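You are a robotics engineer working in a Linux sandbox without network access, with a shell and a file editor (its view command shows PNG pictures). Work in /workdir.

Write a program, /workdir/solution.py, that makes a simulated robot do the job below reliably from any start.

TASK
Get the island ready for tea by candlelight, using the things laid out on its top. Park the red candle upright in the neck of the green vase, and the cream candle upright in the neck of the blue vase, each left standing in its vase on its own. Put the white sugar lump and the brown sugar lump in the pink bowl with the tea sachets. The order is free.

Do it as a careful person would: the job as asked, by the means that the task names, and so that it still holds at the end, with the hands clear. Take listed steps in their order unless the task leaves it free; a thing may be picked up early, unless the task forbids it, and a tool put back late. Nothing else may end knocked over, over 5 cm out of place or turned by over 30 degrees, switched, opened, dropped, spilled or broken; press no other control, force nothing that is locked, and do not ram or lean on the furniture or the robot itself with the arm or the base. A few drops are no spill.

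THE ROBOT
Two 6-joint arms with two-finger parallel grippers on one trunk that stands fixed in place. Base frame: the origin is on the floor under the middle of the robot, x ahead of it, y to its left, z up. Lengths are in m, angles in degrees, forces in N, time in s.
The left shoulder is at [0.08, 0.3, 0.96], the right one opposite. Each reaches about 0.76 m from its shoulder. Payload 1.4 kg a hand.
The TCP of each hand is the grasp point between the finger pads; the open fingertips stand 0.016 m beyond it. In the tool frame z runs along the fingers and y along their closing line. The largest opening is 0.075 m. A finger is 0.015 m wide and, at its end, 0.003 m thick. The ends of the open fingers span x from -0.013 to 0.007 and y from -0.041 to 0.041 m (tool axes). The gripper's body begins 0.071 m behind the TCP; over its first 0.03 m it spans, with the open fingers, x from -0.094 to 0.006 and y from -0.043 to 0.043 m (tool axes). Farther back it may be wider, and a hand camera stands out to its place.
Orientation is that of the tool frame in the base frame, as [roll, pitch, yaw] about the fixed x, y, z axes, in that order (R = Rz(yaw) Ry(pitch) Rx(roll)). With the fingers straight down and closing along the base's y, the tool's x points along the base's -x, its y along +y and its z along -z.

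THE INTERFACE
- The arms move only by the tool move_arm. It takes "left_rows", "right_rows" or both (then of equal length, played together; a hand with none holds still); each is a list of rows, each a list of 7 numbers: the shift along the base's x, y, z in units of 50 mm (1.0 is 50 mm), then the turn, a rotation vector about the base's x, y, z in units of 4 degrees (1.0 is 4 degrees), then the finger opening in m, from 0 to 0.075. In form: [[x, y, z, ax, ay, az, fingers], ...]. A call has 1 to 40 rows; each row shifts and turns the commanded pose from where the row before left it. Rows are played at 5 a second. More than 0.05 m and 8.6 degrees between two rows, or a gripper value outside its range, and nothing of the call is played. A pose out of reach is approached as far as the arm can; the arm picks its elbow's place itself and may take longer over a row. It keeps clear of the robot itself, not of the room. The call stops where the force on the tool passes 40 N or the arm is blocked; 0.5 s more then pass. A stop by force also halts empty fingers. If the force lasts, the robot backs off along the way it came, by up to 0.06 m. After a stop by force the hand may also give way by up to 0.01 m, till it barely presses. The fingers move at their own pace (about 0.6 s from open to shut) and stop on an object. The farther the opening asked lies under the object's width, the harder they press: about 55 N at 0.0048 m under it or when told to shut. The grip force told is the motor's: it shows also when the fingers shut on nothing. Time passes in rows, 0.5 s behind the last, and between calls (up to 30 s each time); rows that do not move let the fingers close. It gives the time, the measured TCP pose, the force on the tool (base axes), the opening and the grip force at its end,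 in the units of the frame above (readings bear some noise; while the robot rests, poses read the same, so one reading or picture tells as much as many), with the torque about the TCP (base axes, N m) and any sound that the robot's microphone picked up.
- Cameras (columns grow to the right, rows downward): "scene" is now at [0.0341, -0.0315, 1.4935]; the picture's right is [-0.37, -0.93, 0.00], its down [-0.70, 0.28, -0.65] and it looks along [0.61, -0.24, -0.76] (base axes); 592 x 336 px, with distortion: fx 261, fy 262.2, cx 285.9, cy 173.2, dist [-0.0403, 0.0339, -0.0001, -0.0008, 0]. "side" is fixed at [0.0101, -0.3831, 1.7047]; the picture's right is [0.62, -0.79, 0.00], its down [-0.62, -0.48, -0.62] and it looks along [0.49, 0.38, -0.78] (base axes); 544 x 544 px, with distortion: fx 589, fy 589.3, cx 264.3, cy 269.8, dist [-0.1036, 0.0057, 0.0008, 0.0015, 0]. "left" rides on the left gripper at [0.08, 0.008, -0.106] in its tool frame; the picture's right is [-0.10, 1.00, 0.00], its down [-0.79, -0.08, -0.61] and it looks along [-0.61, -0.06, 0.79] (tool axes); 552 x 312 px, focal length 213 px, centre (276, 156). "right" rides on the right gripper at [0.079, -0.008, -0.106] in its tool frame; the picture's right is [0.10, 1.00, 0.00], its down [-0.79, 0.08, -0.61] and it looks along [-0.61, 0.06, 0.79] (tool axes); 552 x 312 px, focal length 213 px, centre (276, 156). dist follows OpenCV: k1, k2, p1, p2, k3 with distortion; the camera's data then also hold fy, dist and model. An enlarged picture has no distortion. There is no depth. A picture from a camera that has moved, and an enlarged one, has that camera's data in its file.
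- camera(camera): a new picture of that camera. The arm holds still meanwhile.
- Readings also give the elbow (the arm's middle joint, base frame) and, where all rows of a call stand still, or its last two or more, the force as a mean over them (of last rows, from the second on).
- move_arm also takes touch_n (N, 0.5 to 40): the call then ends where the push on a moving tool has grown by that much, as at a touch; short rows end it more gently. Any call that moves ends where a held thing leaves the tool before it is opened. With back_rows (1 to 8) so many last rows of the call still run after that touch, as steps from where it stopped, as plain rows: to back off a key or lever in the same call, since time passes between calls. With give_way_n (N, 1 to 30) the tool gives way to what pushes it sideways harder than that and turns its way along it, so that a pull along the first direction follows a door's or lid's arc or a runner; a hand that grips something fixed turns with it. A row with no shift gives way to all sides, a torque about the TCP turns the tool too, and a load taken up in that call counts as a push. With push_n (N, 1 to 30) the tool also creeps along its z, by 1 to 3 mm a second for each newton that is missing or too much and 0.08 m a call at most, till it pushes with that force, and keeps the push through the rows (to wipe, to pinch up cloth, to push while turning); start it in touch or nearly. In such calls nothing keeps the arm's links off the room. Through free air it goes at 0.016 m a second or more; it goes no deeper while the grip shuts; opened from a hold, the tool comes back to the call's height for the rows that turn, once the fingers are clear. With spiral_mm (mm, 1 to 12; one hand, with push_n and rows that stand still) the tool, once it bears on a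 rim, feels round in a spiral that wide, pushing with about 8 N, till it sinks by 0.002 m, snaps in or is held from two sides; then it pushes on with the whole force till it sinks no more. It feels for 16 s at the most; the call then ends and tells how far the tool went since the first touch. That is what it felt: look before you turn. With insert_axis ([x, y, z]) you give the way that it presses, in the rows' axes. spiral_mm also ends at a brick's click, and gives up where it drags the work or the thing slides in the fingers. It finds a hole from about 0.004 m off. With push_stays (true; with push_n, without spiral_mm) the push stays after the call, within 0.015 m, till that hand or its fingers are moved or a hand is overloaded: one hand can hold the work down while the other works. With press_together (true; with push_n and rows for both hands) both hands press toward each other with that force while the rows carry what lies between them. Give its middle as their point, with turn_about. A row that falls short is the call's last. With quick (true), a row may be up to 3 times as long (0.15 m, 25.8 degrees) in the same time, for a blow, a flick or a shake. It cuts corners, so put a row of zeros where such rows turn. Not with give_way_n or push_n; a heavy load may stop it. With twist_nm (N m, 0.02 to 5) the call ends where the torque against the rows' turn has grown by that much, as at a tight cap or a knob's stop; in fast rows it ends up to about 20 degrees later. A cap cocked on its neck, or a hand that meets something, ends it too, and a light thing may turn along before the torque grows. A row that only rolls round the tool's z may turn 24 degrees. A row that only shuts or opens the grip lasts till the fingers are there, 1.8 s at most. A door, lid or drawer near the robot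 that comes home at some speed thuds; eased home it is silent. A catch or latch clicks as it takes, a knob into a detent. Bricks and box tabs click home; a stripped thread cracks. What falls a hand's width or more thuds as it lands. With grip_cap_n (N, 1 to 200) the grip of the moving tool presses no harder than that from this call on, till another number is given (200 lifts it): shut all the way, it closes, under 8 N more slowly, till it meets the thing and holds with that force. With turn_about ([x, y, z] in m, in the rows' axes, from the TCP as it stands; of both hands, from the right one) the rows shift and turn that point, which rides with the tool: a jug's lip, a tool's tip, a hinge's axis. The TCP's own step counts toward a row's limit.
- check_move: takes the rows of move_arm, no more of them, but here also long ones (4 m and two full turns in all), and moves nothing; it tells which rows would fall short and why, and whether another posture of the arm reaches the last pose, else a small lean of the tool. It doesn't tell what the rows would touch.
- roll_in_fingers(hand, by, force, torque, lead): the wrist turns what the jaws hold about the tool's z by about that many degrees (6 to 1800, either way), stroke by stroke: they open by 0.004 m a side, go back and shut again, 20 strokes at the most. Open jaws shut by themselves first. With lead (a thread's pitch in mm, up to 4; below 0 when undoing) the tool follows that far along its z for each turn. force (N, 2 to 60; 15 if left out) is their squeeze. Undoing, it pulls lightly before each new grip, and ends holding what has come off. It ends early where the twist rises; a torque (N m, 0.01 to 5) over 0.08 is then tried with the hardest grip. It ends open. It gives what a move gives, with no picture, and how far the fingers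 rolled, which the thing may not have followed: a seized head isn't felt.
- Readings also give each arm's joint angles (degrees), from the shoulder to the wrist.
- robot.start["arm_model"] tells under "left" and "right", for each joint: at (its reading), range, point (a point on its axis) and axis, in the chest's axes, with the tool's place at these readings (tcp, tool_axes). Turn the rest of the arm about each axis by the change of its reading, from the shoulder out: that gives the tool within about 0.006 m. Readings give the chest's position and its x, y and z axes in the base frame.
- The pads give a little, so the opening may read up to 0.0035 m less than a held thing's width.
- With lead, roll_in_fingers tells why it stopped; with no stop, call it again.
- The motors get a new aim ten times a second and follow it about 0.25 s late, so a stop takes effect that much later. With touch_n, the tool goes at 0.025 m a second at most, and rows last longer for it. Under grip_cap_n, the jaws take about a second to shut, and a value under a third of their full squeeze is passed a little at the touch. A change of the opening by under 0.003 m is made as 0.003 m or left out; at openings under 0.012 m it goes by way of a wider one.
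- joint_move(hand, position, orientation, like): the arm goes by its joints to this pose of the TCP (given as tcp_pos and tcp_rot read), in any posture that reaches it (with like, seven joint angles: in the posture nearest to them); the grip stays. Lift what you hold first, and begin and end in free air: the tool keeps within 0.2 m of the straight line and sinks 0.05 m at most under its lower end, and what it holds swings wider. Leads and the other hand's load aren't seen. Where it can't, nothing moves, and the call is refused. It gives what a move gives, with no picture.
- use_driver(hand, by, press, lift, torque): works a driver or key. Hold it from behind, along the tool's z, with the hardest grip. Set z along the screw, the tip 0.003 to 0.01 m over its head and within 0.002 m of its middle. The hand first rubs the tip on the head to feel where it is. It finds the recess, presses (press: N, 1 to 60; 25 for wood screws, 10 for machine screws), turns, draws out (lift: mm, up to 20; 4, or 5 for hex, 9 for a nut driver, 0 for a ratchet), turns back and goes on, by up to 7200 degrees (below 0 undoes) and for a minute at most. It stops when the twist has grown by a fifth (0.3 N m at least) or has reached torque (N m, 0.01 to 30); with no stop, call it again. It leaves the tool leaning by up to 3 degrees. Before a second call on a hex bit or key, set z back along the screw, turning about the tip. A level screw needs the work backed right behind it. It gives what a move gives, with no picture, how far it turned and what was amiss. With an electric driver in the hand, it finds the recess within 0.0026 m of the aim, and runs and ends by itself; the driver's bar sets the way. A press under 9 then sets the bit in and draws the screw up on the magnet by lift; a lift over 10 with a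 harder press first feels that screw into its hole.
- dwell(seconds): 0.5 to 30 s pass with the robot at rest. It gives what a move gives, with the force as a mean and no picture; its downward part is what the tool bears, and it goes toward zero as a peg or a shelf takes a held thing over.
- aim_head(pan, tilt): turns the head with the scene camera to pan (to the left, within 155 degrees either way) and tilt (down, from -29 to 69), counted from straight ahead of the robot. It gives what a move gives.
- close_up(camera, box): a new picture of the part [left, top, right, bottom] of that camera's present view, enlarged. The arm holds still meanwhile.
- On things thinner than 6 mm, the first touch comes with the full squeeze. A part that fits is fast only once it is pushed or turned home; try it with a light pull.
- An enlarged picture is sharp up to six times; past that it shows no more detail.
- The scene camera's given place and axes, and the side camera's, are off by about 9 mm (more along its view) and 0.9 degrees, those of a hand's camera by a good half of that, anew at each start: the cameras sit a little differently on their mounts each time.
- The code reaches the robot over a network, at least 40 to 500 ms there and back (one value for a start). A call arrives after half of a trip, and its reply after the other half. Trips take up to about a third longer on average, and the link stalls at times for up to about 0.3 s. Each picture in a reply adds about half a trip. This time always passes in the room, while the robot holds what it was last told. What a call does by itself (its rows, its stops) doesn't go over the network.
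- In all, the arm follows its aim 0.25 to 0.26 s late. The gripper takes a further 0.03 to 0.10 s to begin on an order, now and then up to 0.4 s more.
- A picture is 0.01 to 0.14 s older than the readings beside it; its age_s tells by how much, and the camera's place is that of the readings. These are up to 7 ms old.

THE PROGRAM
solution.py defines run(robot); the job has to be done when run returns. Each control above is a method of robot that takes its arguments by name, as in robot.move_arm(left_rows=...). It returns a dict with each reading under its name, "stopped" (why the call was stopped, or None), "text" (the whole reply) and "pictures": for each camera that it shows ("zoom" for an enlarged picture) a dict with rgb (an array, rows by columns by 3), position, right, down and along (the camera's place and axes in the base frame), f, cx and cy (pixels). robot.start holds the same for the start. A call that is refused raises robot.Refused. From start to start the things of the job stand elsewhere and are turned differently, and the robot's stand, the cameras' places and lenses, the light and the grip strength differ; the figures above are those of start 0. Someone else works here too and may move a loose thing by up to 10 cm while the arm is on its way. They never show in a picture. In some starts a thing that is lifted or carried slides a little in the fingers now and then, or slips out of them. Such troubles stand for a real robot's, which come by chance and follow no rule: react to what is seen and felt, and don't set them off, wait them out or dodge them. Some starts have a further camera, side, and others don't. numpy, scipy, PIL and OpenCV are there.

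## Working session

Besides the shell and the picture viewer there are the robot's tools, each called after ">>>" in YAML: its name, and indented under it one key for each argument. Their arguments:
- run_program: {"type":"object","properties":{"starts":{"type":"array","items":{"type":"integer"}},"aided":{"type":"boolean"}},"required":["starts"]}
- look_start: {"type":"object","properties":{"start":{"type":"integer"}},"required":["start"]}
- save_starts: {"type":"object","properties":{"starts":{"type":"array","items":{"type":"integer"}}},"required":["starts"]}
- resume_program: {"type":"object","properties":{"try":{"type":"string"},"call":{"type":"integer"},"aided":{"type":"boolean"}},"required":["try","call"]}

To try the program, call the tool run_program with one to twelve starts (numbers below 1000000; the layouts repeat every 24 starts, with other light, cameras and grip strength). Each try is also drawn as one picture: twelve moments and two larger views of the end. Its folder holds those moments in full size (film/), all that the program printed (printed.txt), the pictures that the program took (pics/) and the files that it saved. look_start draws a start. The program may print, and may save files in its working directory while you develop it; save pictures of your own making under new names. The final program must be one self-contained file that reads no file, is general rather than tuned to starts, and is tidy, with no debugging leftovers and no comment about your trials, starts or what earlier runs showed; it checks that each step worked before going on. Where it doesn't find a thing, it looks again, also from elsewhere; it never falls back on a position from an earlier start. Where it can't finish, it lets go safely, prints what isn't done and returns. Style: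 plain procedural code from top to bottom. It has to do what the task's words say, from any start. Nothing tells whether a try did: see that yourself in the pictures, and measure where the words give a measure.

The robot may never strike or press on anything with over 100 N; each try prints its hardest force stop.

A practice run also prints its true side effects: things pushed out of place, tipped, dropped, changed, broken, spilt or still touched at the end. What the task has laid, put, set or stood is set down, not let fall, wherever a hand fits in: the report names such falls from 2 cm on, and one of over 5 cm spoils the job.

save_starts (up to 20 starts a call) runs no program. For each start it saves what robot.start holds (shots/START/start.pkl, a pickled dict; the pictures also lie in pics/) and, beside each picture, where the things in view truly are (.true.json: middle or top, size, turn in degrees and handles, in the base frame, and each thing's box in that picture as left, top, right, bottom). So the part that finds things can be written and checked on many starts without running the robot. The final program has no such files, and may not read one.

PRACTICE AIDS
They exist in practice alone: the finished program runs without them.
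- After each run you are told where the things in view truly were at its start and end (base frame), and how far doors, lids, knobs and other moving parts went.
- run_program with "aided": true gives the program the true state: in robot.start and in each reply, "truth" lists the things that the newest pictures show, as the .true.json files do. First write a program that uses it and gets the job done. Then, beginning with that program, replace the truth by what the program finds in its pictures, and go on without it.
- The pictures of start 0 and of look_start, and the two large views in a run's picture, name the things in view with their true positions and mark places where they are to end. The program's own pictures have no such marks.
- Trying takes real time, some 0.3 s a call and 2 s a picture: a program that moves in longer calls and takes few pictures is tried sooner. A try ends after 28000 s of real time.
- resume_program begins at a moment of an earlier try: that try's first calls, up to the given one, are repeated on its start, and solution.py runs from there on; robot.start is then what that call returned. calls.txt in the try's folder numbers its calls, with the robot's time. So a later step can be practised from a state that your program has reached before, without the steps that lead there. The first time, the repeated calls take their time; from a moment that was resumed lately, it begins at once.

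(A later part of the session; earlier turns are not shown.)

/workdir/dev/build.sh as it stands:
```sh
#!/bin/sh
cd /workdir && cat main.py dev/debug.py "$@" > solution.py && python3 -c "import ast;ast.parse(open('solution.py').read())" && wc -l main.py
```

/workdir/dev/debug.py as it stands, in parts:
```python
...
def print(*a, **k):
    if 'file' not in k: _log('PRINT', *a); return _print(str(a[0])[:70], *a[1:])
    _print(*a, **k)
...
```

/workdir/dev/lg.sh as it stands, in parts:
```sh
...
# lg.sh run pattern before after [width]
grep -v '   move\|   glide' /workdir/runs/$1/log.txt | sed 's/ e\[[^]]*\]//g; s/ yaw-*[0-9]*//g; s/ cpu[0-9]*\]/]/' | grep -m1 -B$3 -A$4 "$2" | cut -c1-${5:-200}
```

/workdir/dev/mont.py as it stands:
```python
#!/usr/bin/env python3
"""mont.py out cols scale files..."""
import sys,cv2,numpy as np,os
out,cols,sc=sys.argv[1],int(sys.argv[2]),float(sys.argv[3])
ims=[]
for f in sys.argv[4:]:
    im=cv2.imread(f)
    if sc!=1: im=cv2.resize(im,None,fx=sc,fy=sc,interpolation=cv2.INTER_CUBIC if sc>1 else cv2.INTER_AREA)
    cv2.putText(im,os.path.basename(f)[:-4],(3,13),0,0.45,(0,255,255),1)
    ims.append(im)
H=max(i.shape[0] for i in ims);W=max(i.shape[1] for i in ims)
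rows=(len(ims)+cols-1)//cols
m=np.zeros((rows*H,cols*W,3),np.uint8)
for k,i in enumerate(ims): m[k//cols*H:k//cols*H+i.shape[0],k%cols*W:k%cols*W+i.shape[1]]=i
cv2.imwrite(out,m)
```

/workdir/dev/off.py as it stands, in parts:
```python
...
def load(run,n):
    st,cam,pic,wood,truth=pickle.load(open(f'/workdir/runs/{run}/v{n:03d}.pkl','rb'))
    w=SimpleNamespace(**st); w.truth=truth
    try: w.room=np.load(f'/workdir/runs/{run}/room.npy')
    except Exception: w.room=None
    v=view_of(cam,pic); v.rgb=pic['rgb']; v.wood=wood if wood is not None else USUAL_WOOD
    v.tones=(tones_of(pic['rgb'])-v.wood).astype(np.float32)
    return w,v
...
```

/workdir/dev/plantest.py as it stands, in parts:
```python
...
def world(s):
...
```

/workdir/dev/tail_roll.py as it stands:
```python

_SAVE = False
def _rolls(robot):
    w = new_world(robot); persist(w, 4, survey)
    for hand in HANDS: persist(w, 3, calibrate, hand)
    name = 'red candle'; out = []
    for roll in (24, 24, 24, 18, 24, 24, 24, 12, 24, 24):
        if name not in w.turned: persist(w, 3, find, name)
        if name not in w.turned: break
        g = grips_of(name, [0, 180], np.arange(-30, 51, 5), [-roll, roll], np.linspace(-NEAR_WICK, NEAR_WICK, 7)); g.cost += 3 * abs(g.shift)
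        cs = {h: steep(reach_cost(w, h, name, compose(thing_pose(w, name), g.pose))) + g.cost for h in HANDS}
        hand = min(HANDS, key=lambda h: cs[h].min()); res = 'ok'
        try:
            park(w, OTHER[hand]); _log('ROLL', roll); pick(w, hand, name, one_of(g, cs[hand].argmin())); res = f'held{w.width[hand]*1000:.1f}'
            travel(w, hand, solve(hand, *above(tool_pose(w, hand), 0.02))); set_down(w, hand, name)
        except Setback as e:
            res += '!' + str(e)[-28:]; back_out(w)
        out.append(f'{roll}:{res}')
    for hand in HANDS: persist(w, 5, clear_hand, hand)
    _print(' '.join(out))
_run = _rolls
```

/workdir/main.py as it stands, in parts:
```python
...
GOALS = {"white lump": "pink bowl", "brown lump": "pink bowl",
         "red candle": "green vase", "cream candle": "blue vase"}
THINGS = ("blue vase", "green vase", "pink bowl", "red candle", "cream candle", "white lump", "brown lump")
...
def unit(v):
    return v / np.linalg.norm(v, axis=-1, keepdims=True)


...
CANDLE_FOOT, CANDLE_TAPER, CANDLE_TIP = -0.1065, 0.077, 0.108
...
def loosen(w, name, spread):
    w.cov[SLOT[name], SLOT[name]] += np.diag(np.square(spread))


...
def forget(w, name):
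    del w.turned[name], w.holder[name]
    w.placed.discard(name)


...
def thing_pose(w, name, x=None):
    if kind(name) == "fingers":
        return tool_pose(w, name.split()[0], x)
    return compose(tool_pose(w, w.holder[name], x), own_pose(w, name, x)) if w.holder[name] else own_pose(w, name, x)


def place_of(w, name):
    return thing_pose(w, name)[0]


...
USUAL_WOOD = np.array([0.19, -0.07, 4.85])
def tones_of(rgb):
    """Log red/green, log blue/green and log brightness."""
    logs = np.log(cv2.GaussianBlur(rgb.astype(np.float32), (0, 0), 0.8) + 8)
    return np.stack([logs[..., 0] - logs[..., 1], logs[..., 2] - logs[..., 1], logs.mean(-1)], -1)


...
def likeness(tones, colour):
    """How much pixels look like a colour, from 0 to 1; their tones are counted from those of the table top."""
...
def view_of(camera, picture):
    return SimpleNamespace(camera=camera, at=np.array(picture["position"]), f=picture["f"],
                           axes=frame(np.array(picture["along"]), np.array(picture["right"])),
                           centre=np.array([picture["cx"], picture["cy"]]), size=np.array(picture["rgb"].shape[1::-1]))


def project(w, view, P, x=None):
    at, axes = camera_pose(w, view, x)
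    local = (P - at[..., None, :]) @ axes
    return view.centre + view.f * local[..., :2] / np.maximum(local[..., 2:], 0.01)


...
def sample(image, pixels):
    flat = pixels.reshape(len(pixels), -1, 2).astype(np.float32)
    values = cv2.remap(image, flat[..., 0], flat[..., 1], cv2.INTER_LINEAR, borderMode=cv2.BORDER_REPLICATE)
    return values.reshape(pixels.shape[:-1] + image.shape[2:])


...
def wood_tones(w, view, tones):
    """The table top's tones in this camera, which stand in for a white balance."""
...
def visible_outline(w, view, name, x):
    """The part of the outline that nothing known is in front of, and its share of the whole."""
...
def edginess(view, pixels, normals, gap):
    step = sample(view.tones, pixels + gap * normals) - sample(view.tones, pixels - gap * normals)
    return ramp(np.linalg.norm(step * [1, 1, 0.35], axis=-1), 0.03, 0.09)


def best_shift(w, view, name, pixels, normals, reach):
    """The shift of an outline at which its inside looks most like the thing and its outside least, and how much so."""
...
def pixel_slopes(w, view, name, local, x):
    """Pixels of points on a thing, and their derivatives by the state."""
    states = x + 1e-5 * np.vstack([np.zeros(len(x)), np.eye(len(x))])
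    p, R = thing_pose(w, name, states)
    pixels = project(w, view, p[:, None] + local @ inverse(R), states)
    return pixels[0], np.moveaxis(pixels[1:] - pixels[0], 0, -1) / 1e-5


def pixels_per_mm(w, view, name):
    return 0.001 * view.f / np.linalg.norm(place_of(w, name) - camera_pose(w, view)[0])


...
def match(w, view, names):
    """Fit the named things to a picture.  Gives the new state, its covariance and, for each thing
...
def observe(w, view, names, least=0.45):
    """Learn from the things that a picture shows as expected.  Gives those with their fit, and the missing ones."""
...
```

>>> run_program:
  starts: [485,499,500]
  aided: true

```text
start 485: the program ran to its end; ended at 659 s after 382 calls; force stops 0; side effects: none; picture: runs/024_start485/film.png
truly, at the start (base frame, m): dinner candle middle [0.495, -0.14, 0.92], turned -180.0 degrees; dinner candle middle [0.495, -0.06, 0.92], turned -180.0 degrees; vase top [0.55, 0.04, 0.914], turned -180.0 degrees; sugar lump middle [0.392, 0.09, 0.917], turned 39.0 degrees; tea bowl middle [0.768, -0.105, 0.955], turned 180.0 degrees; brown sugar lump middle [0.478, -0.241, 0.917], turned -127.0 degrees; vase middle [0.55, -0.25, 0.99], turned -180.0 degrees; vase middle [0.55, 0.04, 0.99], turned -180.0 degrees; near island cupboard door middle [0.375, -0.175, 0.508], turned to 0.0 degrees (shut 0.0, open 100.0)
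truly, at the end (base frame, m): dinner candle middle [0.385, -0.185, 0.92], turned -133.0 degrees; dinner candle middle [0.495, -0.06, 0.92], turned -180.0 degrees; vase top [0.55, 0.04, 0.914], turned -180.0 degrees; sugar lump middle [0.392, 0.09, 0.917], turned 39.0 degrees; tea bowl middle [0.768, -0.105, 0.955], turned 180.0 degrees; brown sugar lump middle [0.478, -0.241, 0.917], turned -127.0 degrees
truly, parts that move: near island cupboard door turns from 0 (shut) to 100 (open) degrees: 0 at the start, 0 to 0 on the way, 0 at the end; rear left hob knob turns from 0 (shut) to 150 (open) degrees: 0 at the start, 0 to 0 on the way, 0 at the end
24:held20.5 24:held20.8 24:held20.5 18:held20.8 24:held20.5 24:held20.8 24:held20.8 12:held20.3 24:held20.5 24:held20.8!s slipped out of the fingers
calls 382 pics 152 t 658.9 cpu 76

start 499: the program ran to its end; ended at 693 s after 315 calls; force stops 0; side effects: none; picture: runs/024_start499/film.png
truly, at the start (base frame, m): dinner candle middle [0.59, 0.11, 0.92], turned -135.0 degrees; dinner candle middle [0.534, 0.166, 0.92], turned -135.0 degrees; sugar lump middle [0.421, 0.113, 0.917], turned 146.0 degrees; tea bowl middle [0.759, 0.327, 0.955], turned -135.0 degrees; brown sugar lump middle [0.665, -0.112, 0.917], turned -96.0 degrees; vase middle [0.502, 0.276, 0.99], turned -135.0 degrees
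truly, at the end (base frame, m): dinner candle middle [0.403, 0.271, 0.92], turned 70.0 degrees; dinner candle middle [0.534, 0.166, 0.92], turned -135.0 degrees; vase top [0.524, 0.257, 0.914], turned -132.0 degrees; sugar lump middle [0.421, 0.113, 0.917], turned 146.0 degrees; tea bowl middle [0.759, 0.327, 0.955], turned -135.0 degrees; brown sugar lump middle [0.665, -0.112, 0.917], turned -96.0 degrees
24:held20.7 24:held20.7 24:held20.7 18:held20.7 24:ok!the blue vase moved 24:held20.7 24:held20.7 12:held20.3 24:held20.7!ft arm cannot reach that far 24:ok!the red candle moved
calls 315 pics 137 t 692.7 cpu 76

start 500: the program ran to its end; ended at 652 s after 369 calls; force stops 0; side effects: none; picture: runs/024_start500/film.png
truly, at the start (base frame, m): dinner candle middle [0.495, -0.09, 0.92], turned -180.0 degrees; dinner candle middle [0.495, -0.01, 0.92], turned -180.0 degrees; sugar lump middle [0.402, 0.154, 0.917], turned -25.0 degrees; tea bowl middle [0.768, -0.055, 0.955], turned 180.0 degrees; brown sugar lump middle [0.529, -0.29, 0.917], turned 59.0 degrees; vase middle [0.55, 0.09, 0.99], turned -180.0 degrees; vase middle [0.55, -0.2, 0.99], turned -180.0 degrees; rear left hob knob middle [0.447, -0.755, 0.928], turned to 0.0 degrees (shut 0.0, open 150.0); front left burner cap middle [0.59, -0.665, 0.941], turned -180.0 degrees
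truly, at the end (base frame, m): dinner candle middle [0.365, 0.06, 0.92], turned 87.0 degrees; dinner candle middle [0.495, -0.01, 0.92], turned -180.0 degrees; sugar lump middle [0.402, 0.154, 0.917], turned -25.0 degrees; tea bowl middle [0.768, -0.055, 0.955], turned 180.0 degrees; brown sugar lump middle [0.529, -0.29, 0.917], turned 59.0 degrees; rear left hob knob middle [0.447, -0.755, 0.928], turned to 0.0 degrees (shut 0.0, open 150.0)
truly, parts that move: rear left hob knob turns from 0 (shut) to 150 (open) degrees: 0 at the start, 0 to 0 on the way, 0 at the end
24:held20.7 24:held20.7 24:held20.9 18:held20.7 24:held20.7 24:held20.7 24:held20.7 12:ok!s slipped out of the fingers 24:held20.7 24:held20.7
calls 369 pics 152 t 652.2 cpu 81
```

```bash
cd /workdir; cp main.py dev/main_024.py
cp main.py solution.py; grep -n "ROLL" runs/024_start499/log.txt | tail -2; sed 's/ cpu[0-9]*\]/]/' runs/024_start499/log.txt | grep -B16 -A3 "ROLL" | tail -20 | sed 's/q \[\([^]]*\)\] F.* w/q \1 w/; s/asked \[[^]]*\]//; s/dq.*//' | cut -c1-210
```

```text
416:[c276 t594 cpu65] ROLL 24
465:[c309 t669 cpu73] ROLL 24
[c300 t658]    move left 5 q 6.1, 27.0, 0.0, 78.8, 82.5, 75.9, -117.8 w 0.0203 51.1   
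[c300 t658]    glide  miss [-0.8 -1.1  0.3] 
[c301 t660]    move left 3 q 5.8, 27.0, 0.0, 78.8, 82.4, 75.8, -117.8 w 0.0203 51.2   
[c301 t660]    glide  miss [-0.1  0.6  0.5] 
[c302 t661]    move left 3 q 5.8, 27.0, 0.0, 78.8, 82.4, 75.5, -117.8 w 0.0203 51.0   
[c302 t661]    glide  miss [-0.3  0.2  0.4] 
[c303 t662]    move left 3 q 5.7, 27.0, 0.0, 78.8, 82.4, 75.5, -117.8 w 0.0203 51.3   
[c303 t662]    glide  miss [-0.2  0.5  0.4] 
[c304 t662] v133 scene f1284 red candle 1.00 e[1.6 3.8 2. ] yaw-0 tilt est0.1 true78; cream candle 0.95 e[ 2.4  2.5 -0.1] yaw-0; white lump 0.98 e[ 2.3  2.8 -0.1] yaw-0 
[c305 t665]    move left 6 q 5.7, 26.5, 0.0, 81.0, 79.2, 75.5, -117.7 w 0.0203 50.9   
[c305 t665]    glide  miss [4.7 0.3 5.7] 
[c306 t667]    move left 4 q 5.7, 26.4, 0.0, 81.4, 78.7, 75.5, -117.7 w 0.0203 51.1   
[c306 t667]    glide  miss [ 5.  -0.2  4.7] 
[c307 t669]    move left 5 q 5.7, 26.3, 0.0, 81.4, 78.9, 75.5, -117.7 w 0.0441 0.1   
[c307 t669] >> find red candle
[c309 t669] find red candle in v134 True [(135, 0.77), (135, 0.99)] e[2.2 5.5 0. ] yaw-0 tilt est0.0 true90
[c309 t669] ROLL 24
[c309 t669] >> pick left red candle
[c310 t672]    move left 5 q 5.7, 26.3, 0.0, 81.4, 78.9, 75.5, -117.7 w 0.0281 0.1   
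[c310 t672] route left to [  8.2   6.2 100.9  54.5  15.6 -51.1] clear [-79.  -66.2 -34.  -19.9  -9.   -3.8 -14.6 -39.3 -45.3] min -79 cpu 1.3
```

```bash
cd /workdir; sed -n 416,448p runs/024_start499/log.txt | sed 's/ cpu[0-9]*\]/]/' | grep -v "   move\|   glide" | sed 's/ e\[[^]]*\]//g; s/ yaw-*[0-9]*//g' | cut -c1-200; grep "plan_spot" runs/024_start499/log.txt | cut -c1-90
```

```text
[c276 t594] ROLL 24
[c276 t594] >> pick left red candle
[c277 t597] route left to [  9.3   9.6  96.9  55.6  16.3 -48.8] clear [-70.2 -60.5 -30.7  -8.7  -5.6 -14.8 -35.5 -48.5 -55.1] min -70 cpu 1.2
[c280 t609] v122 scene f632 green vase 0.93; pink bowl 0.94; red candle 1.00 tilt est0.0 true45; cream candle 0.94; white lump 1.00; brown lump 0.90 
[c281 t609] v123 left f213 green vase 0.98; red candle 1.00 tilt est0.0 true45; cream candle 0.61 MISSED pink bowl 0.23
[c282 t609] v124 left f304 red candle 1.00 tilt est0.0 true45 
[c284 t614] v125 left f280 red candle 1.00 tilt est0.0 true45 
[c286 t617] v126 left f260 red candle 1.00 tilt est0.0 true45 
[c291 t625] check_load v128 red candle [-1.5  0.  12.3] -> [-0.9 -0.1 12.3] turn [-0.  -0.3  0.4] tilt est1.1 true47
[c291 t625] route left to [  7.5   9.1  96.   58.6  16.  -50.6] clear [-96.1 -95.8 -94.7 -93.2 -92.2 -91.9 -91.2 -90.3 -89.9] min -96 cpu 1.4
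[c292 t629] >> set_down left red candle
[c292 t629]   plan_spot left [432.3 255.4] 55 0.49
[c292 t629] route left to [-13.1  18.8  83.3  77.8  -0.3 111.1] clear [ -89.   -83.8  -63.6  -48.5  -28.2  -20.9  -42.   -81.1 -102.6] min -103 cpu 1.5
[c295 t648] v129 scene f637 green vase 0.95; pink bowl 0.89; red candle 0.96 tilt est12.0 true79; cream candle 0.95; white lump 1.00; brown lump 0.90 
[c297 t648] check_load v131 red candle [-2.3 -0.2 12.5] -> [-3.7 -0.2 13.4] turn [-0.2  4.  -0.7] tilt est16.0 true79
[c298 t648] v132 left f213 red candle 0.97 tilt est16.1 true79 MISSED cream candle 0.25
[c78 t173 cpu15]   plan_spot left [397.5 224.4] 79 2.14
[c108 t238 cpu22]   plan_spot left [389.  259.9] 56 1.90
[c137 t297 cpu30]   plan_spot left [417.4 242.6] 249 1.04
[c167 t370 cpu39]   plan_spot left [398.  272.2] -132 2.19
[c202 t428 cpu46]   plan_spot left [417.8 273.1] -134 0.81
[c234 t490 cpu54]   plan_spot left [437.1 256.8] 54 0.52
[c263 t559 cpu62]   plan_spot left [447.8 263.1] -125 0.42
[c292 t629 cpu69]   plan_spot left [432.3 255.4] 55 0.49
```

```bash
cd /workdir; grep -l "vase moved\|bowl moved\|vase is not\|bowl is not" runs/0*/printed.txt; sed 's/ cpu[0-9]*\]/]/' runs/024_start499/log.txt | grep -B42 "blue vase moved" | grep "route\|plan_spot\|>>\|blue vase\|move" | grep -v "^.*glide" | sed 's/q \[[^]]*\] F/F/; s/; \(green\|pink\|red\|cream\|white\|brown\) [^;]*//g' | awk '{ if ($3=="move") { split($0,a,/F \[/); split(a[2],b,/[],]/); if (b[1]^2+b[2]^2+b[3]^2>60) print } else print }' | cut -c1-190; sh dev/build.sh
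```

```text
runs/021_start493/printed.txt
runs/024_start499/printed.txt
1585 main.py
```

>>> run_program:
  starts: [493]
  aided: true

```text
start 493: the program ran to its end; ended at 574 s after 293 calls; force stops 0; side effects: none; picture: runs/025_start493/film.png
truly, at the start (base frame, m): dinner candle middle [0.545, 0.21, 0.92], turned -180.0 degrees; dinner candle middle [0.545, 0.29, 0.92], turned -180.0 degrees; sugar lump middle [0.423, 0.395, 0.917], turned -159.0 degrees; tea bowl middle [0.818, 0.245, 0.955], turned 180.0 degrees; brown sugar lump middle [0.439, -0.006, 0.917], turned -126.0 degrees; rear left hob knob middle [0.497, -0.455, 0.928], turned to 0.0 degrees (shut 0.0, open 150.0); front left hob knob middle [0.497, -0.525, 0.928], turned to 0.0 degrees (shut 0.0, open 150.0); vase middle [0.6, 0.39, 0.99], turned -180.0 degrees; front left burner cap middle [0.64, -0.365, 0.941], turned -180.0 degrees; rear right hob knob middle [0.497, -0.595, 0.928], turned to 0.0 degrees (shut 0.0, open 150.0); vase middle [0.6, 0.1, 0.99], turned -180.0 degrees; top island drawer middle [0.619, -0.52, 0.761], slid to 0.0 (shut 0.0, open 0.445); front right hob knob middle [0.497, -0.665, 0.928], turned to 0.0 degrees (shut 0.0, open 150.0); near island cupboard door middle [0.425, 0.175, 0.508], turned to 0.0 degrees (shut 0.0, open 100.0); left pan support middle [0.74, -0.365, 0.942], turned -90.0 degrees
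truly, at the end (base frame, m): dinner candle middle [0.6, 0.101, 1.019], turned -137.0 degrees; dinner candle middle [0.607, 0.391, 1.019], turned -172.0 degrees; sugar lump middle [0.794, 0.253, 0.973], turned 48.0 degrees; tea bowl middle [0.818, 0.245, 0.955], turned -180.0 degrees; brown sugar lump middle [0.804, 0.234, 0.973], turned -105.0 degrees; rear right hob knob middle [0.497, -0.595, 0.928], turned to 0.0 degrees (shut 0.0, open 150.0); front left hob knob middle [0.497, -0.525, 0.928], turned to 0.0 degrees (shut 0.0, open 150.0); front right hob knob middle [0.497, -0.665, 0.928], turned to 0.0 degrees (shut 0.0, open 150.0); rear left hob knob middle [0.497, -0.455, 0.928], turned to 0.0 degrees (shut 0.0, open 150.0)
truly, parts that move: rear left hob knob turns from 0 (shut) to 150 (open) degrees: 0 at the start, 0 to 0 on the way, 0 at the end; front left hob knob turns from 0 (shut) to 150 (open) degrees: 0 at the start, 0 to 0 on the way, 0 at the end; rear right hob knob turns from 0 (shut) to 150 (open) degrees: 0 at the start, 0 to 0 on the way, 0 at the end; top island drawer slides from 0 (shut) to 445 (open) mm: 0 at the start, 0 to 0 on the way, 0 at the end; front right hob knob turns from 0 (shut) to 150 (open) degrees: 0 at the start, 0 to 0 on the way, 0 at the end; near island cupboard door turns from 0 (shut) to 100 (open) degrees: 0 at the start, 0 to 0 on the way, 0 at the end
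calls 293 pics 129 t 573.9 cpu 57
```

```bash
cd /workdir; sed 's/ cpu[0-9]*\]/]/' runs/024_start499/log.txt | grep -m1 -B48 "MISSED.*blue vase" | grep "route\|plan_spot\|>>\|blue vase\|move" | grep -v "glide" | sed 's/q \[[^]]*\] F/F/; s/; \(green\|pink\|red\|cream\|white\|brown\) [^;]*//g' | awk '{ if ($3=="move") { split($0,a,/F \[/); split(a[2],b,/[],]/); if (b[1]^2+b[2]^2+b[3]^2>60) print } else print }' | cut -c1-170
cd dev; cat > track.py <<'E'
from off import *
import glob,json
run=sys.argv[1]
for f in sorted(glob.glob(f'/workdir/runs/{run}/pics/*_zoom.png')):
    j=json.load(open(f[:-3]+'json'))
    if j['position'][2]<1.45 or j['position'][0]>.1: continue
    rgb=cv2.imread(f)[...,::-1]; j['rgb']=rgb; j.setdefault('f',j.get('fx')); v=view_of('scene',j); t=tones_of(rgb)-USUAL_WOOD
    m=(likeness(t,'blue')>.5).astype(np.uint8); n,lab,st,mid=cv2.connectedComponentsWithStats(m)
    rays=np.c_[(mid-v.centre)/v.f,np.ones(n)]@v.axes.T; P=v.at+rays*(0.98-v.at[2])/rays[:,2:]
    k=[i for i in range(1,n) if np.linalg.norm(P[i,:2]-[.6,.39])<.08 and st[i,4]/v.f**2>.006]
    if k: print(f.split('/')[-1][:3],(P[k[0],:2]*1000).round(),round(st[k[0],4]/v.f**2*1000,1),end=' | ')
E
python3 track.py 021_start493
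```

```text
[c155 t349] v68 scene f600 blue vase 1.00 e[2.6 2.9]
[c156 t349] v69 left f213 blue vase 0.93 e[2.7 3.1]
[c166 t365] route left to [  1.6   3.1  99.7  60.2   2.1 -68.5] clear [26.9 27.6 29.4 31.4 32.6 34.1 36.3 37.8 38.5] min 27 cpu 1.4
[c167 t370] >> set_down left red candle
[c167 t370]   plan_spot left [398.  272.2] -132 2.19
[c167 t370] route left to [ -1.3  17.5  84.2  74.6  -4.2 -49. ] clear [36.8 34.7 29.9 22.1 14.9  9.   3.3 -1.1 -2.8] min -3 cpu 1.4
[c169 t375] v75 scene f637 blue vase 1.00 e[2.6 3.1]
[c172 t375] v78 left f213 blue vase 0.94 e[2.5 3.2]
[c182 t396] v80 left f317 blue vase 0.73 e[-4.2  8.7]
[c182 t396] >> pick left red candle
[c183 t399] route left to [ 13.7   1.8 105.2  58.8  19.6 -37. ] clear [-0.9  1.3  7.9 17.9 29.9 42.2 44.8 46.7 47.8] min -1 cpu 0.0
[c185 t401] v81 scene f552 green vase 0.94 e[4.4 2.1]
011 [585. 373.] 16.4 | 012 [587. 374.] 17.8 | 013 [585. 373.] 16.4 | 017 [590. 370.] 12.3 | 020 [590. 370.] 12.4 | 021 [591. 370.] 12.4 | 023 [591. 370.] 12.4 | 024 [544. 341.] 6.8 | 025 [591. 370.] 12.4 | 027 [590. 370.] 12.4 | 071 [592. 371.] 13.3 | 075 [592. 370.] 13.2 | 106 [592. 371.] 13.3 | 110 [593. 371.] 13.2 | 147 [592. 371.] 13.4 | 159 [563. 353.] 9.6 | 161 [592. 371.] 13.3 | 214 [592. 370.] 13.3 | 220 [652. 407.] 6.0 | 223 [591. 370.] 13.3 | 228 [588. 368.] 13.0 | 233 [581. 365.] 11.9 | 240 [578. 365.] 11.4 | 247 [580. 365.] 11.9 | 256 [563. 362.] 12.7 | 257 [562. 362.] 12.5 | 258 [563. 362.] 12.8 | 259 [562. 362.] 12.7 | 260 [563. 362.] 12.7 | 261 [562. 362.] 12.7 | 262 [562. 362.] 12.5 | 317 [539. 345.] 9.4 | 323 [546. 350.] 8.0 | 325 [538. 345.] 9.2 | 357 [562. 362.] 12.7 | 
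```

```bash
cd /workdir/runs/021_start493/pics; ls *.png | awk -F_ '$1>=208 && $1<=257' | tr '\n' ' '; python3 ../../../dev/mont.py /tmp/m1.png 3 0.75 $(ls *_zoom.png | awk -F_ '$1>=223 && $1<=256' | head -15)
```

```text
209_zoom.png 210_zoom.png 214_zoom.png 217_zoom.png 218_zoom.png 219_zoom.png 220_zoom.png 221_zoom.png 223_zoom.png 227_zoom.png 228_zoom.png 232_zoom.png 233_zoom.png 239_zoom.png 240_zoom.png 246_zoom.png 247_zoom.png 256_zoom.png 257_zoom.png 
```

View /tmp/m1.png

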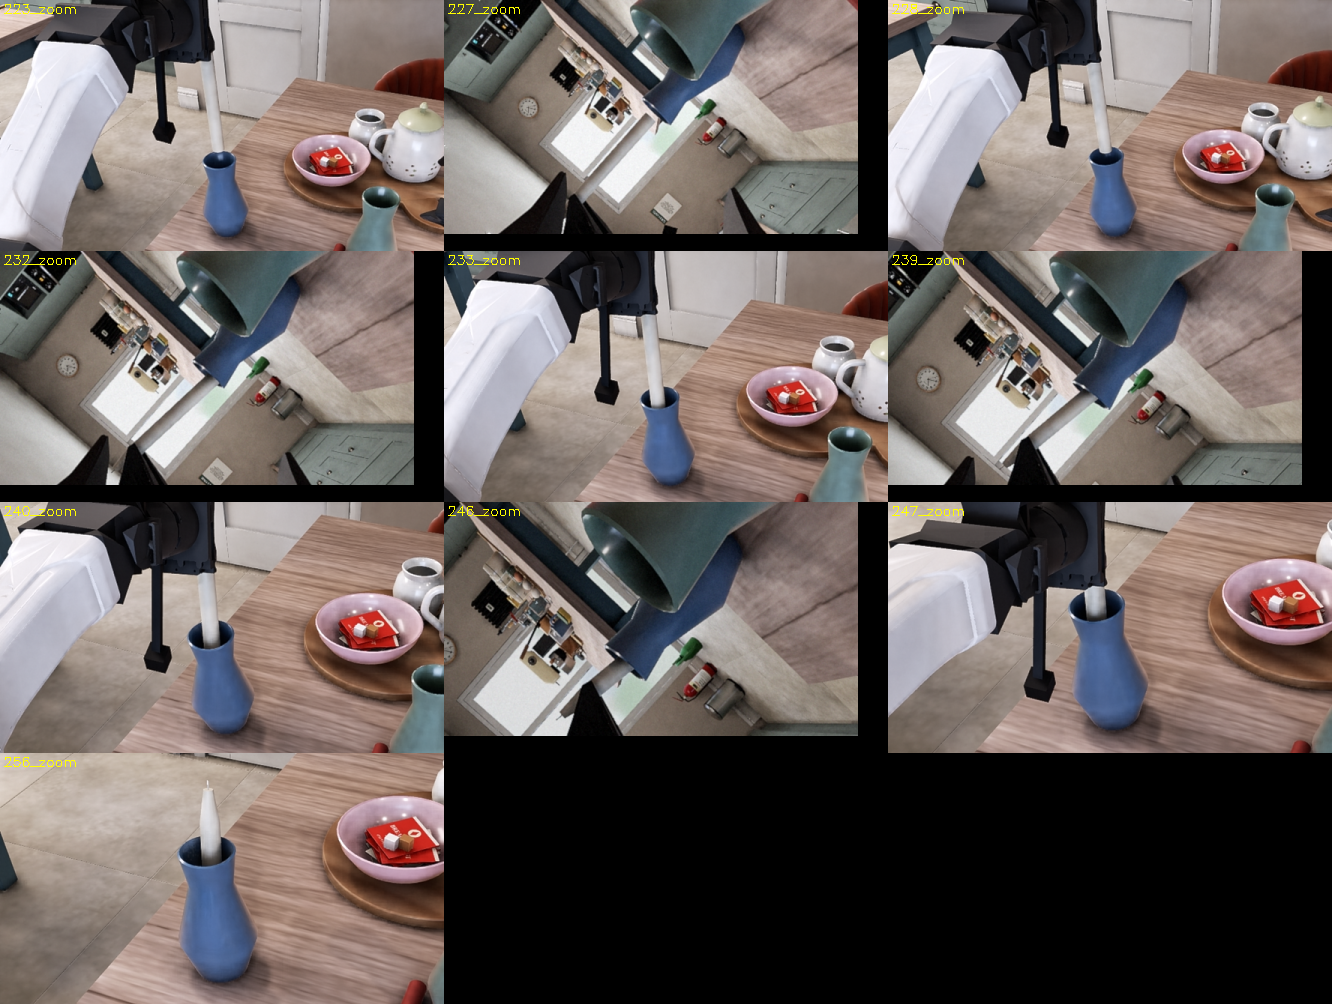

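```bash
cd /workdir/runs/021_start493/pics; python3 - <<'E'
import cv2,json,numpy as np
ims=[]
for n,box in ((220,None),(227,(190,70,370,250)),(232,(190,70,370,250)),(239,(180,90,360,270)),(246,(150,120,330,300))):
    im=cv2.imread(f'{n}_zoom.png'); j=json.load(open(f'{n}_zoom.json')); print(n,np.round(j['position'],3),round(j.get('f',0)))
    if box: ims.append(cv2.resize(im[box[1]:box[3],box[0]:box[2]],(330,330),interpolation=cv2.INTER_CUBIC))
for n in (209,210,214,217,218,219,221,223):
    j=json.load(open(f'{n}_zoom.json')); print(n,np.round(j['position'],3),round(j.get('f',0)))
top=np.hstack(ims); bot=np.hstack([cv2.resize(cv2.imread(f'{n}_zoom.png'),(440,249)) for n in (217,218,219)])
cv2.imwrite('/tmp/m1.png',np.vstack([top,bot]))
E
```

```text
220 [0.038 0.034 1.5  ] 651
227 [ 0.565 -0.114  1.136] 433
232 [ 0.565 -0.114  1.136] 466
239 [ 0.565 -0.114  1.136] 519
246 [ 0.565 -0.114  1.135] 600
209 [0.486 0.32  1.097] 267
210 [0.038 0.034 1.5  ] 978
214 [0.038 0.034 1.5  ] 617
217 [ 0.565 -0.115  1.136] 213
218 [0.472 0.38  1.217] 271
219 [ 0.565 -0.115  1.136] 550
221 [ 0.565 -0.114  1.136] 416
223 [0.038 0.034 1.5  ] 579
```

View /tmp/m1.png

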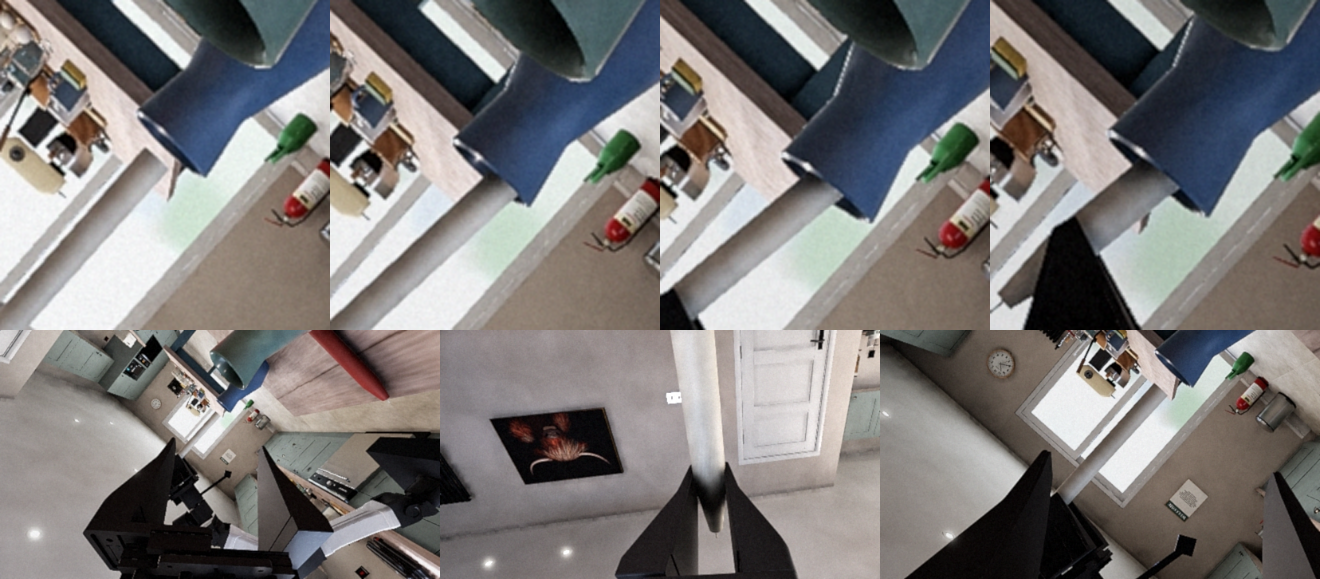

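```bash
cd /workdir/dev; cat > track2.py <<'E'
from plantest import *
import glob
run,s,name=sys.argv[1],int(sys.argv[2]),sys.argv[3]; lo=int(sys.argv[4])
w=world(s); w.wood['scene']=USUAL_WOOD
for n in GOALS: forget(w,n)
def pic(f):
    j=json.load(open(f[:-3]+'json')); j['rgb']=cv2.imread(f)[...,::-1]; j.setdefault('f',j.get('fx'))
    if j['position'][2]<1.45 or j['position'][0]>.1: return None
    v=view_of('scene',j); t=tones_of(j['rgb']); v.tones=(t-wood_tones(w,v,t)).astype(np.float32); return v
first=None; p0=place_of(w,name)
for f in sorted(glob.glob(f'/workdir/runs/{run}/pics/*_zoom.png')):
    n=int(f.split('/')[-1][:3]); v=pic(f) if n>=17 else None
    if v is None: continue
    if n<120: observe(w,v,THINGS[:3]); continue
    if n<lo: continue
    x,cov=w.x.copy(),w.cov.copy(); loosen(w,name,[.01,.01,0,0,0,0]); q=observe(w,v,[name])[0]
    if name in q: print(n,((place_of(w,name)-p0)[:2]*1000).round(1),round(q[name],2),end=' | ')
    w.x,w.cov=x,cov
E
python3 track2.py 021_start493 13 "blue vase" 200; echo; grep -c . ../runs/021_start493/calls.txt; sed -n 186,222p ../runs/021_start493/calls.txt | tr '\n' ';'; python3 -c "
import json
for n in (223,228,233,240,247,256): print(n,{k:v for k,v in json.load(open(f'/workdir/runs/021_start493/pics/{n}_zoom.json')).items() if k in('t','time','age_s')})"
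```

```text
214 [-1.5  0.2] 0.94 | 220 [-1.8  0.9] 1.0 | 223 [-1.2 -0.1] 0.95 | 228 [-1.4 -0.1] 0.89 | 233 [-4.8  0.6] 0.92 | 240 [-12.6   0.2] 0.69 | 247 [-7.   0.8] 0.85 | 256 [-23.3  -3.5] 0.87 | 257 [-22.6  -3.4] 0.87 | 258 [-23.2  -3.5] 0.85 | 259 [-23.5  -3.7] 0.83 | 260 [-23.3  -3.5] 0.84 | 261 [-23.4  -3.4] 0.87 | 262 [-23.1  -3.6] 0.87 | 284 [-16.1   2.8] 0.93 | 317 [-22.5  -2.8] 0.53 | 325 [-21.7  -5.9] 0.51 | 357 [-23.1  -3.4] 0.86 | 
314
186 354.9 s close_up;187 357.1 s close_up;188 357.4 s close_up;189 360.5 s move_arm;190 362.1 s move_arm;191 363.3 s move_arm;192 363.4 s close_up;193 363.7 s close_up;194 366.5 s move_arm;195 368.3 s move_arm;196 369.7 s move_arm;197 369.8 s close_up;198 370.1 s close_up;199 373.1 s move_arm;200 374.6 s move_arm;201 375.9 s move_arm;202 377.3 s move_arm;203 377.4 s close_up;204 377.8 s close_up;205 381.4 s move_arm;206 382.8 s move_arm;207 384.2 s move_arm;208 385.6 s move_arm;209 386.8 s move_arm;210 386.9 s close_up;211 387.2 s close_up;212 389.7 s move_arm;213 391.3 s move_arm;214 393.3 s move_arm;215 396.1 s move_arm;216 401.1 s move_arm;217 405.9 s move_arm;218 410.5 s move_arm;219 410.6 s close_up;220 410.9 s close_up;221 411.3 s close_up;222 411.6 s close_up;223 {'age_s': 0.035}
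228 {'age_s': 0.052}
233 {'age_s': 0.039}
240 {'age_s': 0.026}
247 {'age_s': 0.028}
256 {'age_s': 0.047}
```

```bash
cd /workdir
sed 's/ cpu[0-9]*\]/]/' runs/025_start493/log.txt | grep -A75 ">> stand_in_vase left cream" | grep -v "   move\|   glide\|route" | sed 's/; \(green\|pink\|red\|white\|brown\) [^;]*//g; s/ yaw-*[0-9]*//g; s/ true[0-9]*//' | sed '/>> find/q' | cut -c1-150; n=$(grep -A30 ">> stand_in_vase left cream" runs/025_start493/log.txt | grep -o "v[0-9]* right" | cut -d' ' -f1 | tr -d v | head -3); python3 dev/mont.py /tmp/m1.png 3 0.8 $(for k in $n; do printf "runs/025_start493/v%03d_right.jpg " $k; done)
```

```text
[c251 t478] >> stand_in_vase left cream candle
[c254 t494] v113 scene f843 blue vase 0.93 e[-0.7  7.1]; cream candle 0.80 e[ 0.3  8.5 -0.9] tilt est88.8 
[c257 t506] v114 right f213 blue vase 0.82 e[-0.7  7.3]; cream candle 0.69 e[-1.   8.   2.1] tilt est89.1 MISSED green vase 0.34
[c260 t506] check_load v117 cream candle [69.2  0.2 15.2] -> [70.2  0.  15.7] turn [-0.   1.   0.1] e[0.4 8.2 2.3] tilt est88.6
[c260 t506]   plan_vase left [10.3  0. ] 4 0.00
[c261 t506] v118 right f630 blue vase 0.79 e[-0.8  7.4]; cream candle 0.96 e[0.4 8.2 2.4] tilt est88.5 
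[c262 t506] v119 scene f590 blue vase 0.96 e[-0.7  7.4]; cream candle 0.63 e[0.4 8.2 2.4] tilt est88.5 
[c265 t513] v120 right f651 blue vase 0.78 e[-0.8  7.4]; cream candle 0.60 e[-5.3  5.8  1.4] tilt est86.4 
[c266 t513] v121 scene f603 blue vase 0.94 e[-0.8  7.4]; cream candle 0.70 e[-4.9  4.4  1.3] tilt est86.5 
[c268 t519] v122 right f714 blue vase 0.77 e[-0.8  7.6]; cream candle 0.59 e[-10.1   6.7   2.6] tilt est86.9 
[c269 t519] v123 scene f678 blue vase 0.92 e[-0.8  7.6]; cream candle 0.73 e[-9.   3.   1.5] tilt est87.0 
[c275 t531] v124 right f854 blue vase 0.73 e[-0.9  7.8]; cream candle 0.51 e[-14.2   3.4   0.2] tilt est84.0 
[c276 t531] v125 scene f850 blue vase 0.94 e[-0.9  7.8]
[c281 t542] v126 right f965  MISSED blue vase 0.08
[c282 t542] v127 scene f978 blue vase 0.95 e[-6.9  5.8]
[c288 t554] >> find cream candle
```

View /tmp/m1.png

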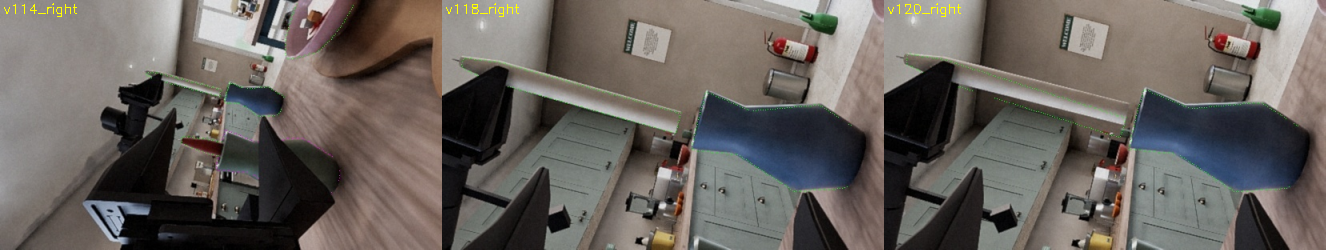

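```bash
cd /workdir/dev
cat > drift.py <<'E'
from off import *
import glob,re
def insertions(pattern='0(15|16|19|20|25)_'):
    for f in sorted(glob.glob('/workdir/runs/0*/log.txt')):
        run=f.split('/')[-2]
        if not re.match(pattern,run): continue
        cur=None
        for l in open(f):
            m=re.search(r'>> (\w+) ?(\w+)? ?(.*)',l)
            if m:
                if cur and len(cur['views'])==10: yield cur
                cur=dict(run=run,hand=m.group(2),name=m.group(3).strip(),views=[],load=None) if m.group(1)=='stand_in_vase' else None
            elif cur:
                m=re.search(r'check_load v(\d+)',l)
                if m: cur['load']=int(m.group(1))
                m=re.search(r'\] v(\d+) ',l)
                if m and cur['load']: cur['views'].append(int(m.group(1)))
def foot(w,name):
    p,R=thing_pose(w,name); return p+CANDLE_FOOT*R[:,0]
if __name__=='__main__':
    rows=[]
    for c in insertions():
        ws=[load(c['run'],n)[0] for n in c['views']]; name=c['name']; ds=[]
        for w in ws:
            a=foot(w,name)-place_of(w,GOALS[name]); r=w.read; w0=SimpleNamespace(**vars(ws[0])); w0.read=r
            ds.append(np.linalg.norm((a-(foot(w0,name)-place_of(w0,GOALS[name])))[:2])*1000)
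        rows.append((max(ds),c['run'],name,np.round(ds).astype(int)))
    for col in('red','cream'):
        d=np.array([r[0] for r in rows if r[2].startswith(col)]); print(col,len(d),np.percentile(d,[50,75,90,100]).round(1))
    for r in sorted(rows,key=lambda r:-r[0])[:14]: print(*r[1:])
E
python3 drift.py
```

```text
red 49 [2.4 3.  4.1 5.5]
cream 49 [ 3.   3.7  6.3 32.4]
025_start493 cream candle [ 0  0  1 12 13 22 22 32 32 32]
019_start236 cream candle [0 1 2 6 5 7 5 7 6 3]
015_start139 cream candle [0 0 0 2 1 7 6 3 1 3]
019_start228 cream candle [0 1 4 5 7 6 5 4 5 4]
015_start135 cream candle [0 1 1 1 0 5 4 7 5 6]
020_start330 cream candle [0 0 1 4 3 4 3 3 3 6]
015_start142 cream candle [0 0 1 0 3 3 2 3 3 6]
015_start122 red candle [0 0 0 4 4 4 5 4 5 5]
015_start139 red candle [0 1 2 4 4 4 5 5 5 5]
019_start237 red candle [0 1 1 2 2 3 3 4 3 5]
020_start318 cream candle [0 0 1 2 2 2 2 3 3 5]
020_start323 cream candle [0 0 1 4 3 4 4 5 5 4]
020_start318 red candle [0 0 1 1 2 2 2 3 3 5]
020_start315 cream candle [0 1 1 3 3 4 4 4 4 4]
```

```bash
cd /workdir/dev; cat > prof2.py <<'E'
from off import *
name='cream candle'
for n in (118,120):
    w,v=load('025_start493',n)
    local,px,nm,_=visible_outline(w,v,name,w.x)
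    sl=pixel_slopes(w,v,name,local,w.x)[1]; m=sl.mean(0); print(n,'px/mm %.2f'%pixels_per_mm(w,v,name),'doubt %.1f'%np.sqrt(np.linalg.eigvalsh(m@w.cov@m.T).max()))
    x,cov,_=match(w,v,['blue vase']); w2=SimpleNamespace(**vars(w)); w2.x,w2.cov=x,cov
    local,px,nm,_=visible_outline(w2,v,name,x); sl=pixel_slopes(w2,v,name,local,x)[1]; m=sl.mean(0); d=np.sqrt(np.linalg.eigvalsh(m@cov@m.T)); print(' doubt after vase',d, 'best',best_shift(w2,v,name,px,nm,3*d.max()+3))
    p,R=thing_pose(w2,name); ax=project(w2,v,p+np.linspace(-.09,.04,30)[:,None]*R[:,0]); t=unit(ax[-1]-ax[0]); nn=np.array([-t[1],t[0]]); nn*=np.sign(nn[1])
    offs=np.arange(-24,25,2); T=sample(v.tones,ax[:,None]+offs[:,None]*nn).mean(0)
    np.set_printoptions(precision=2); print(' off  ',offs); print(' light',(T[:,2]*100).round().astype(int)); print(' a    ',(T[:,0]*100).round().astype(int)); print(' b    ',(T[:,1]*100).round().astype(int))
    like=likeness(v.tones,'cream'); sh=np.arange(-12,13,2); moved=(sh[:,None]*nn)[:,None]+px
    print(' shift',sh); print(' like ',(100*(sample(like,moved-2.5*nm)-sample(like,moved+2.5*nm)).mean(1)).round().astype(int)); print(' edge ',(100*edginess(v,moved,nm,2.5).mean(1)).round().astype(int))
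E
python3 prof2.py
```

```text
118 px/mm 1.22 doubt 0.9
 doubt after vase [0.553 0.874] best (array([ 0.045, -1.955]), np.float64(0.5304124300264548))
 off   [-24 -22 -20 -18 -16 -14 -12 -10  -8  -6  -4  -2   0   2   4   6   8  10  12  14  16  18  20  22  24]
 light [-29 -30 -30 -30  -7  23   3  -7  -9 -10  -7  -1   9  19  29  36  42  44  35 -44 -75 -69 -66 -63 -61]
 a     [ -2  -2  -2  -2  -6  -8  -4  -3  -2  -3  -3  -5  -7 -10 -12 -13 -14 -14 -14 -11  -9  -9  -9  -9 -10]
 b     [-6 -6 -6 -6 -2  0 -4 -5 -5 -5 -4 -2  0  2  4  6  6  6  5  0 -6 -5 -5 -5 -5]
 shift [-12 -10  -8  -6  -4  -2   0   2   4   6   8  10  12]
 like  [-31 -22  -6   1  22  23  10   4   0   3   4  10  27]
 edge  [43 44 41 33 44 83 87 97 45 34 39 63 71]
120 px/mm 1.23 doubt 4.6
 doubt after vase [3.24 4.37] best (array([-3.02, 11.74]), np.float64(0.559126546884942))
 off   [-24 -22 -20 -18 -16 -14 -12 -10  -8  -6  -4  -2   0   2   4   6   8  10  12  14  16  18  20  22  24]
 light [-25 -25 -26 -17  21   8  -5  -8  -9  -7  -1   8  18  27  35  41  44  43   0 -54 -59 -62 -65 -67 -68]
 a     [ -2  -2  -2  -4  -7  -5  -3  -3  -3  -3  -5  -7  -9 -11 -13 -14 -14 -13 -10  -3  -1  -2  -5  -7  -7]
 b     [-6 -6 -6 -4 -1 -3 -5 -5 -5 -4 -2  0  2  4  5  6  6  6  3 -5 -7 -7 -7 -6 -6]
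 shift [-12 -10  -8  -6  -4  -2   0   2   4   6   8  10  12]
 like  [-21  -6   1  15  22  23   3  -3   2   4  11  24  36]
 edge  [42 36 23 42 79 76 98 71 34 38 61 69 75]
```

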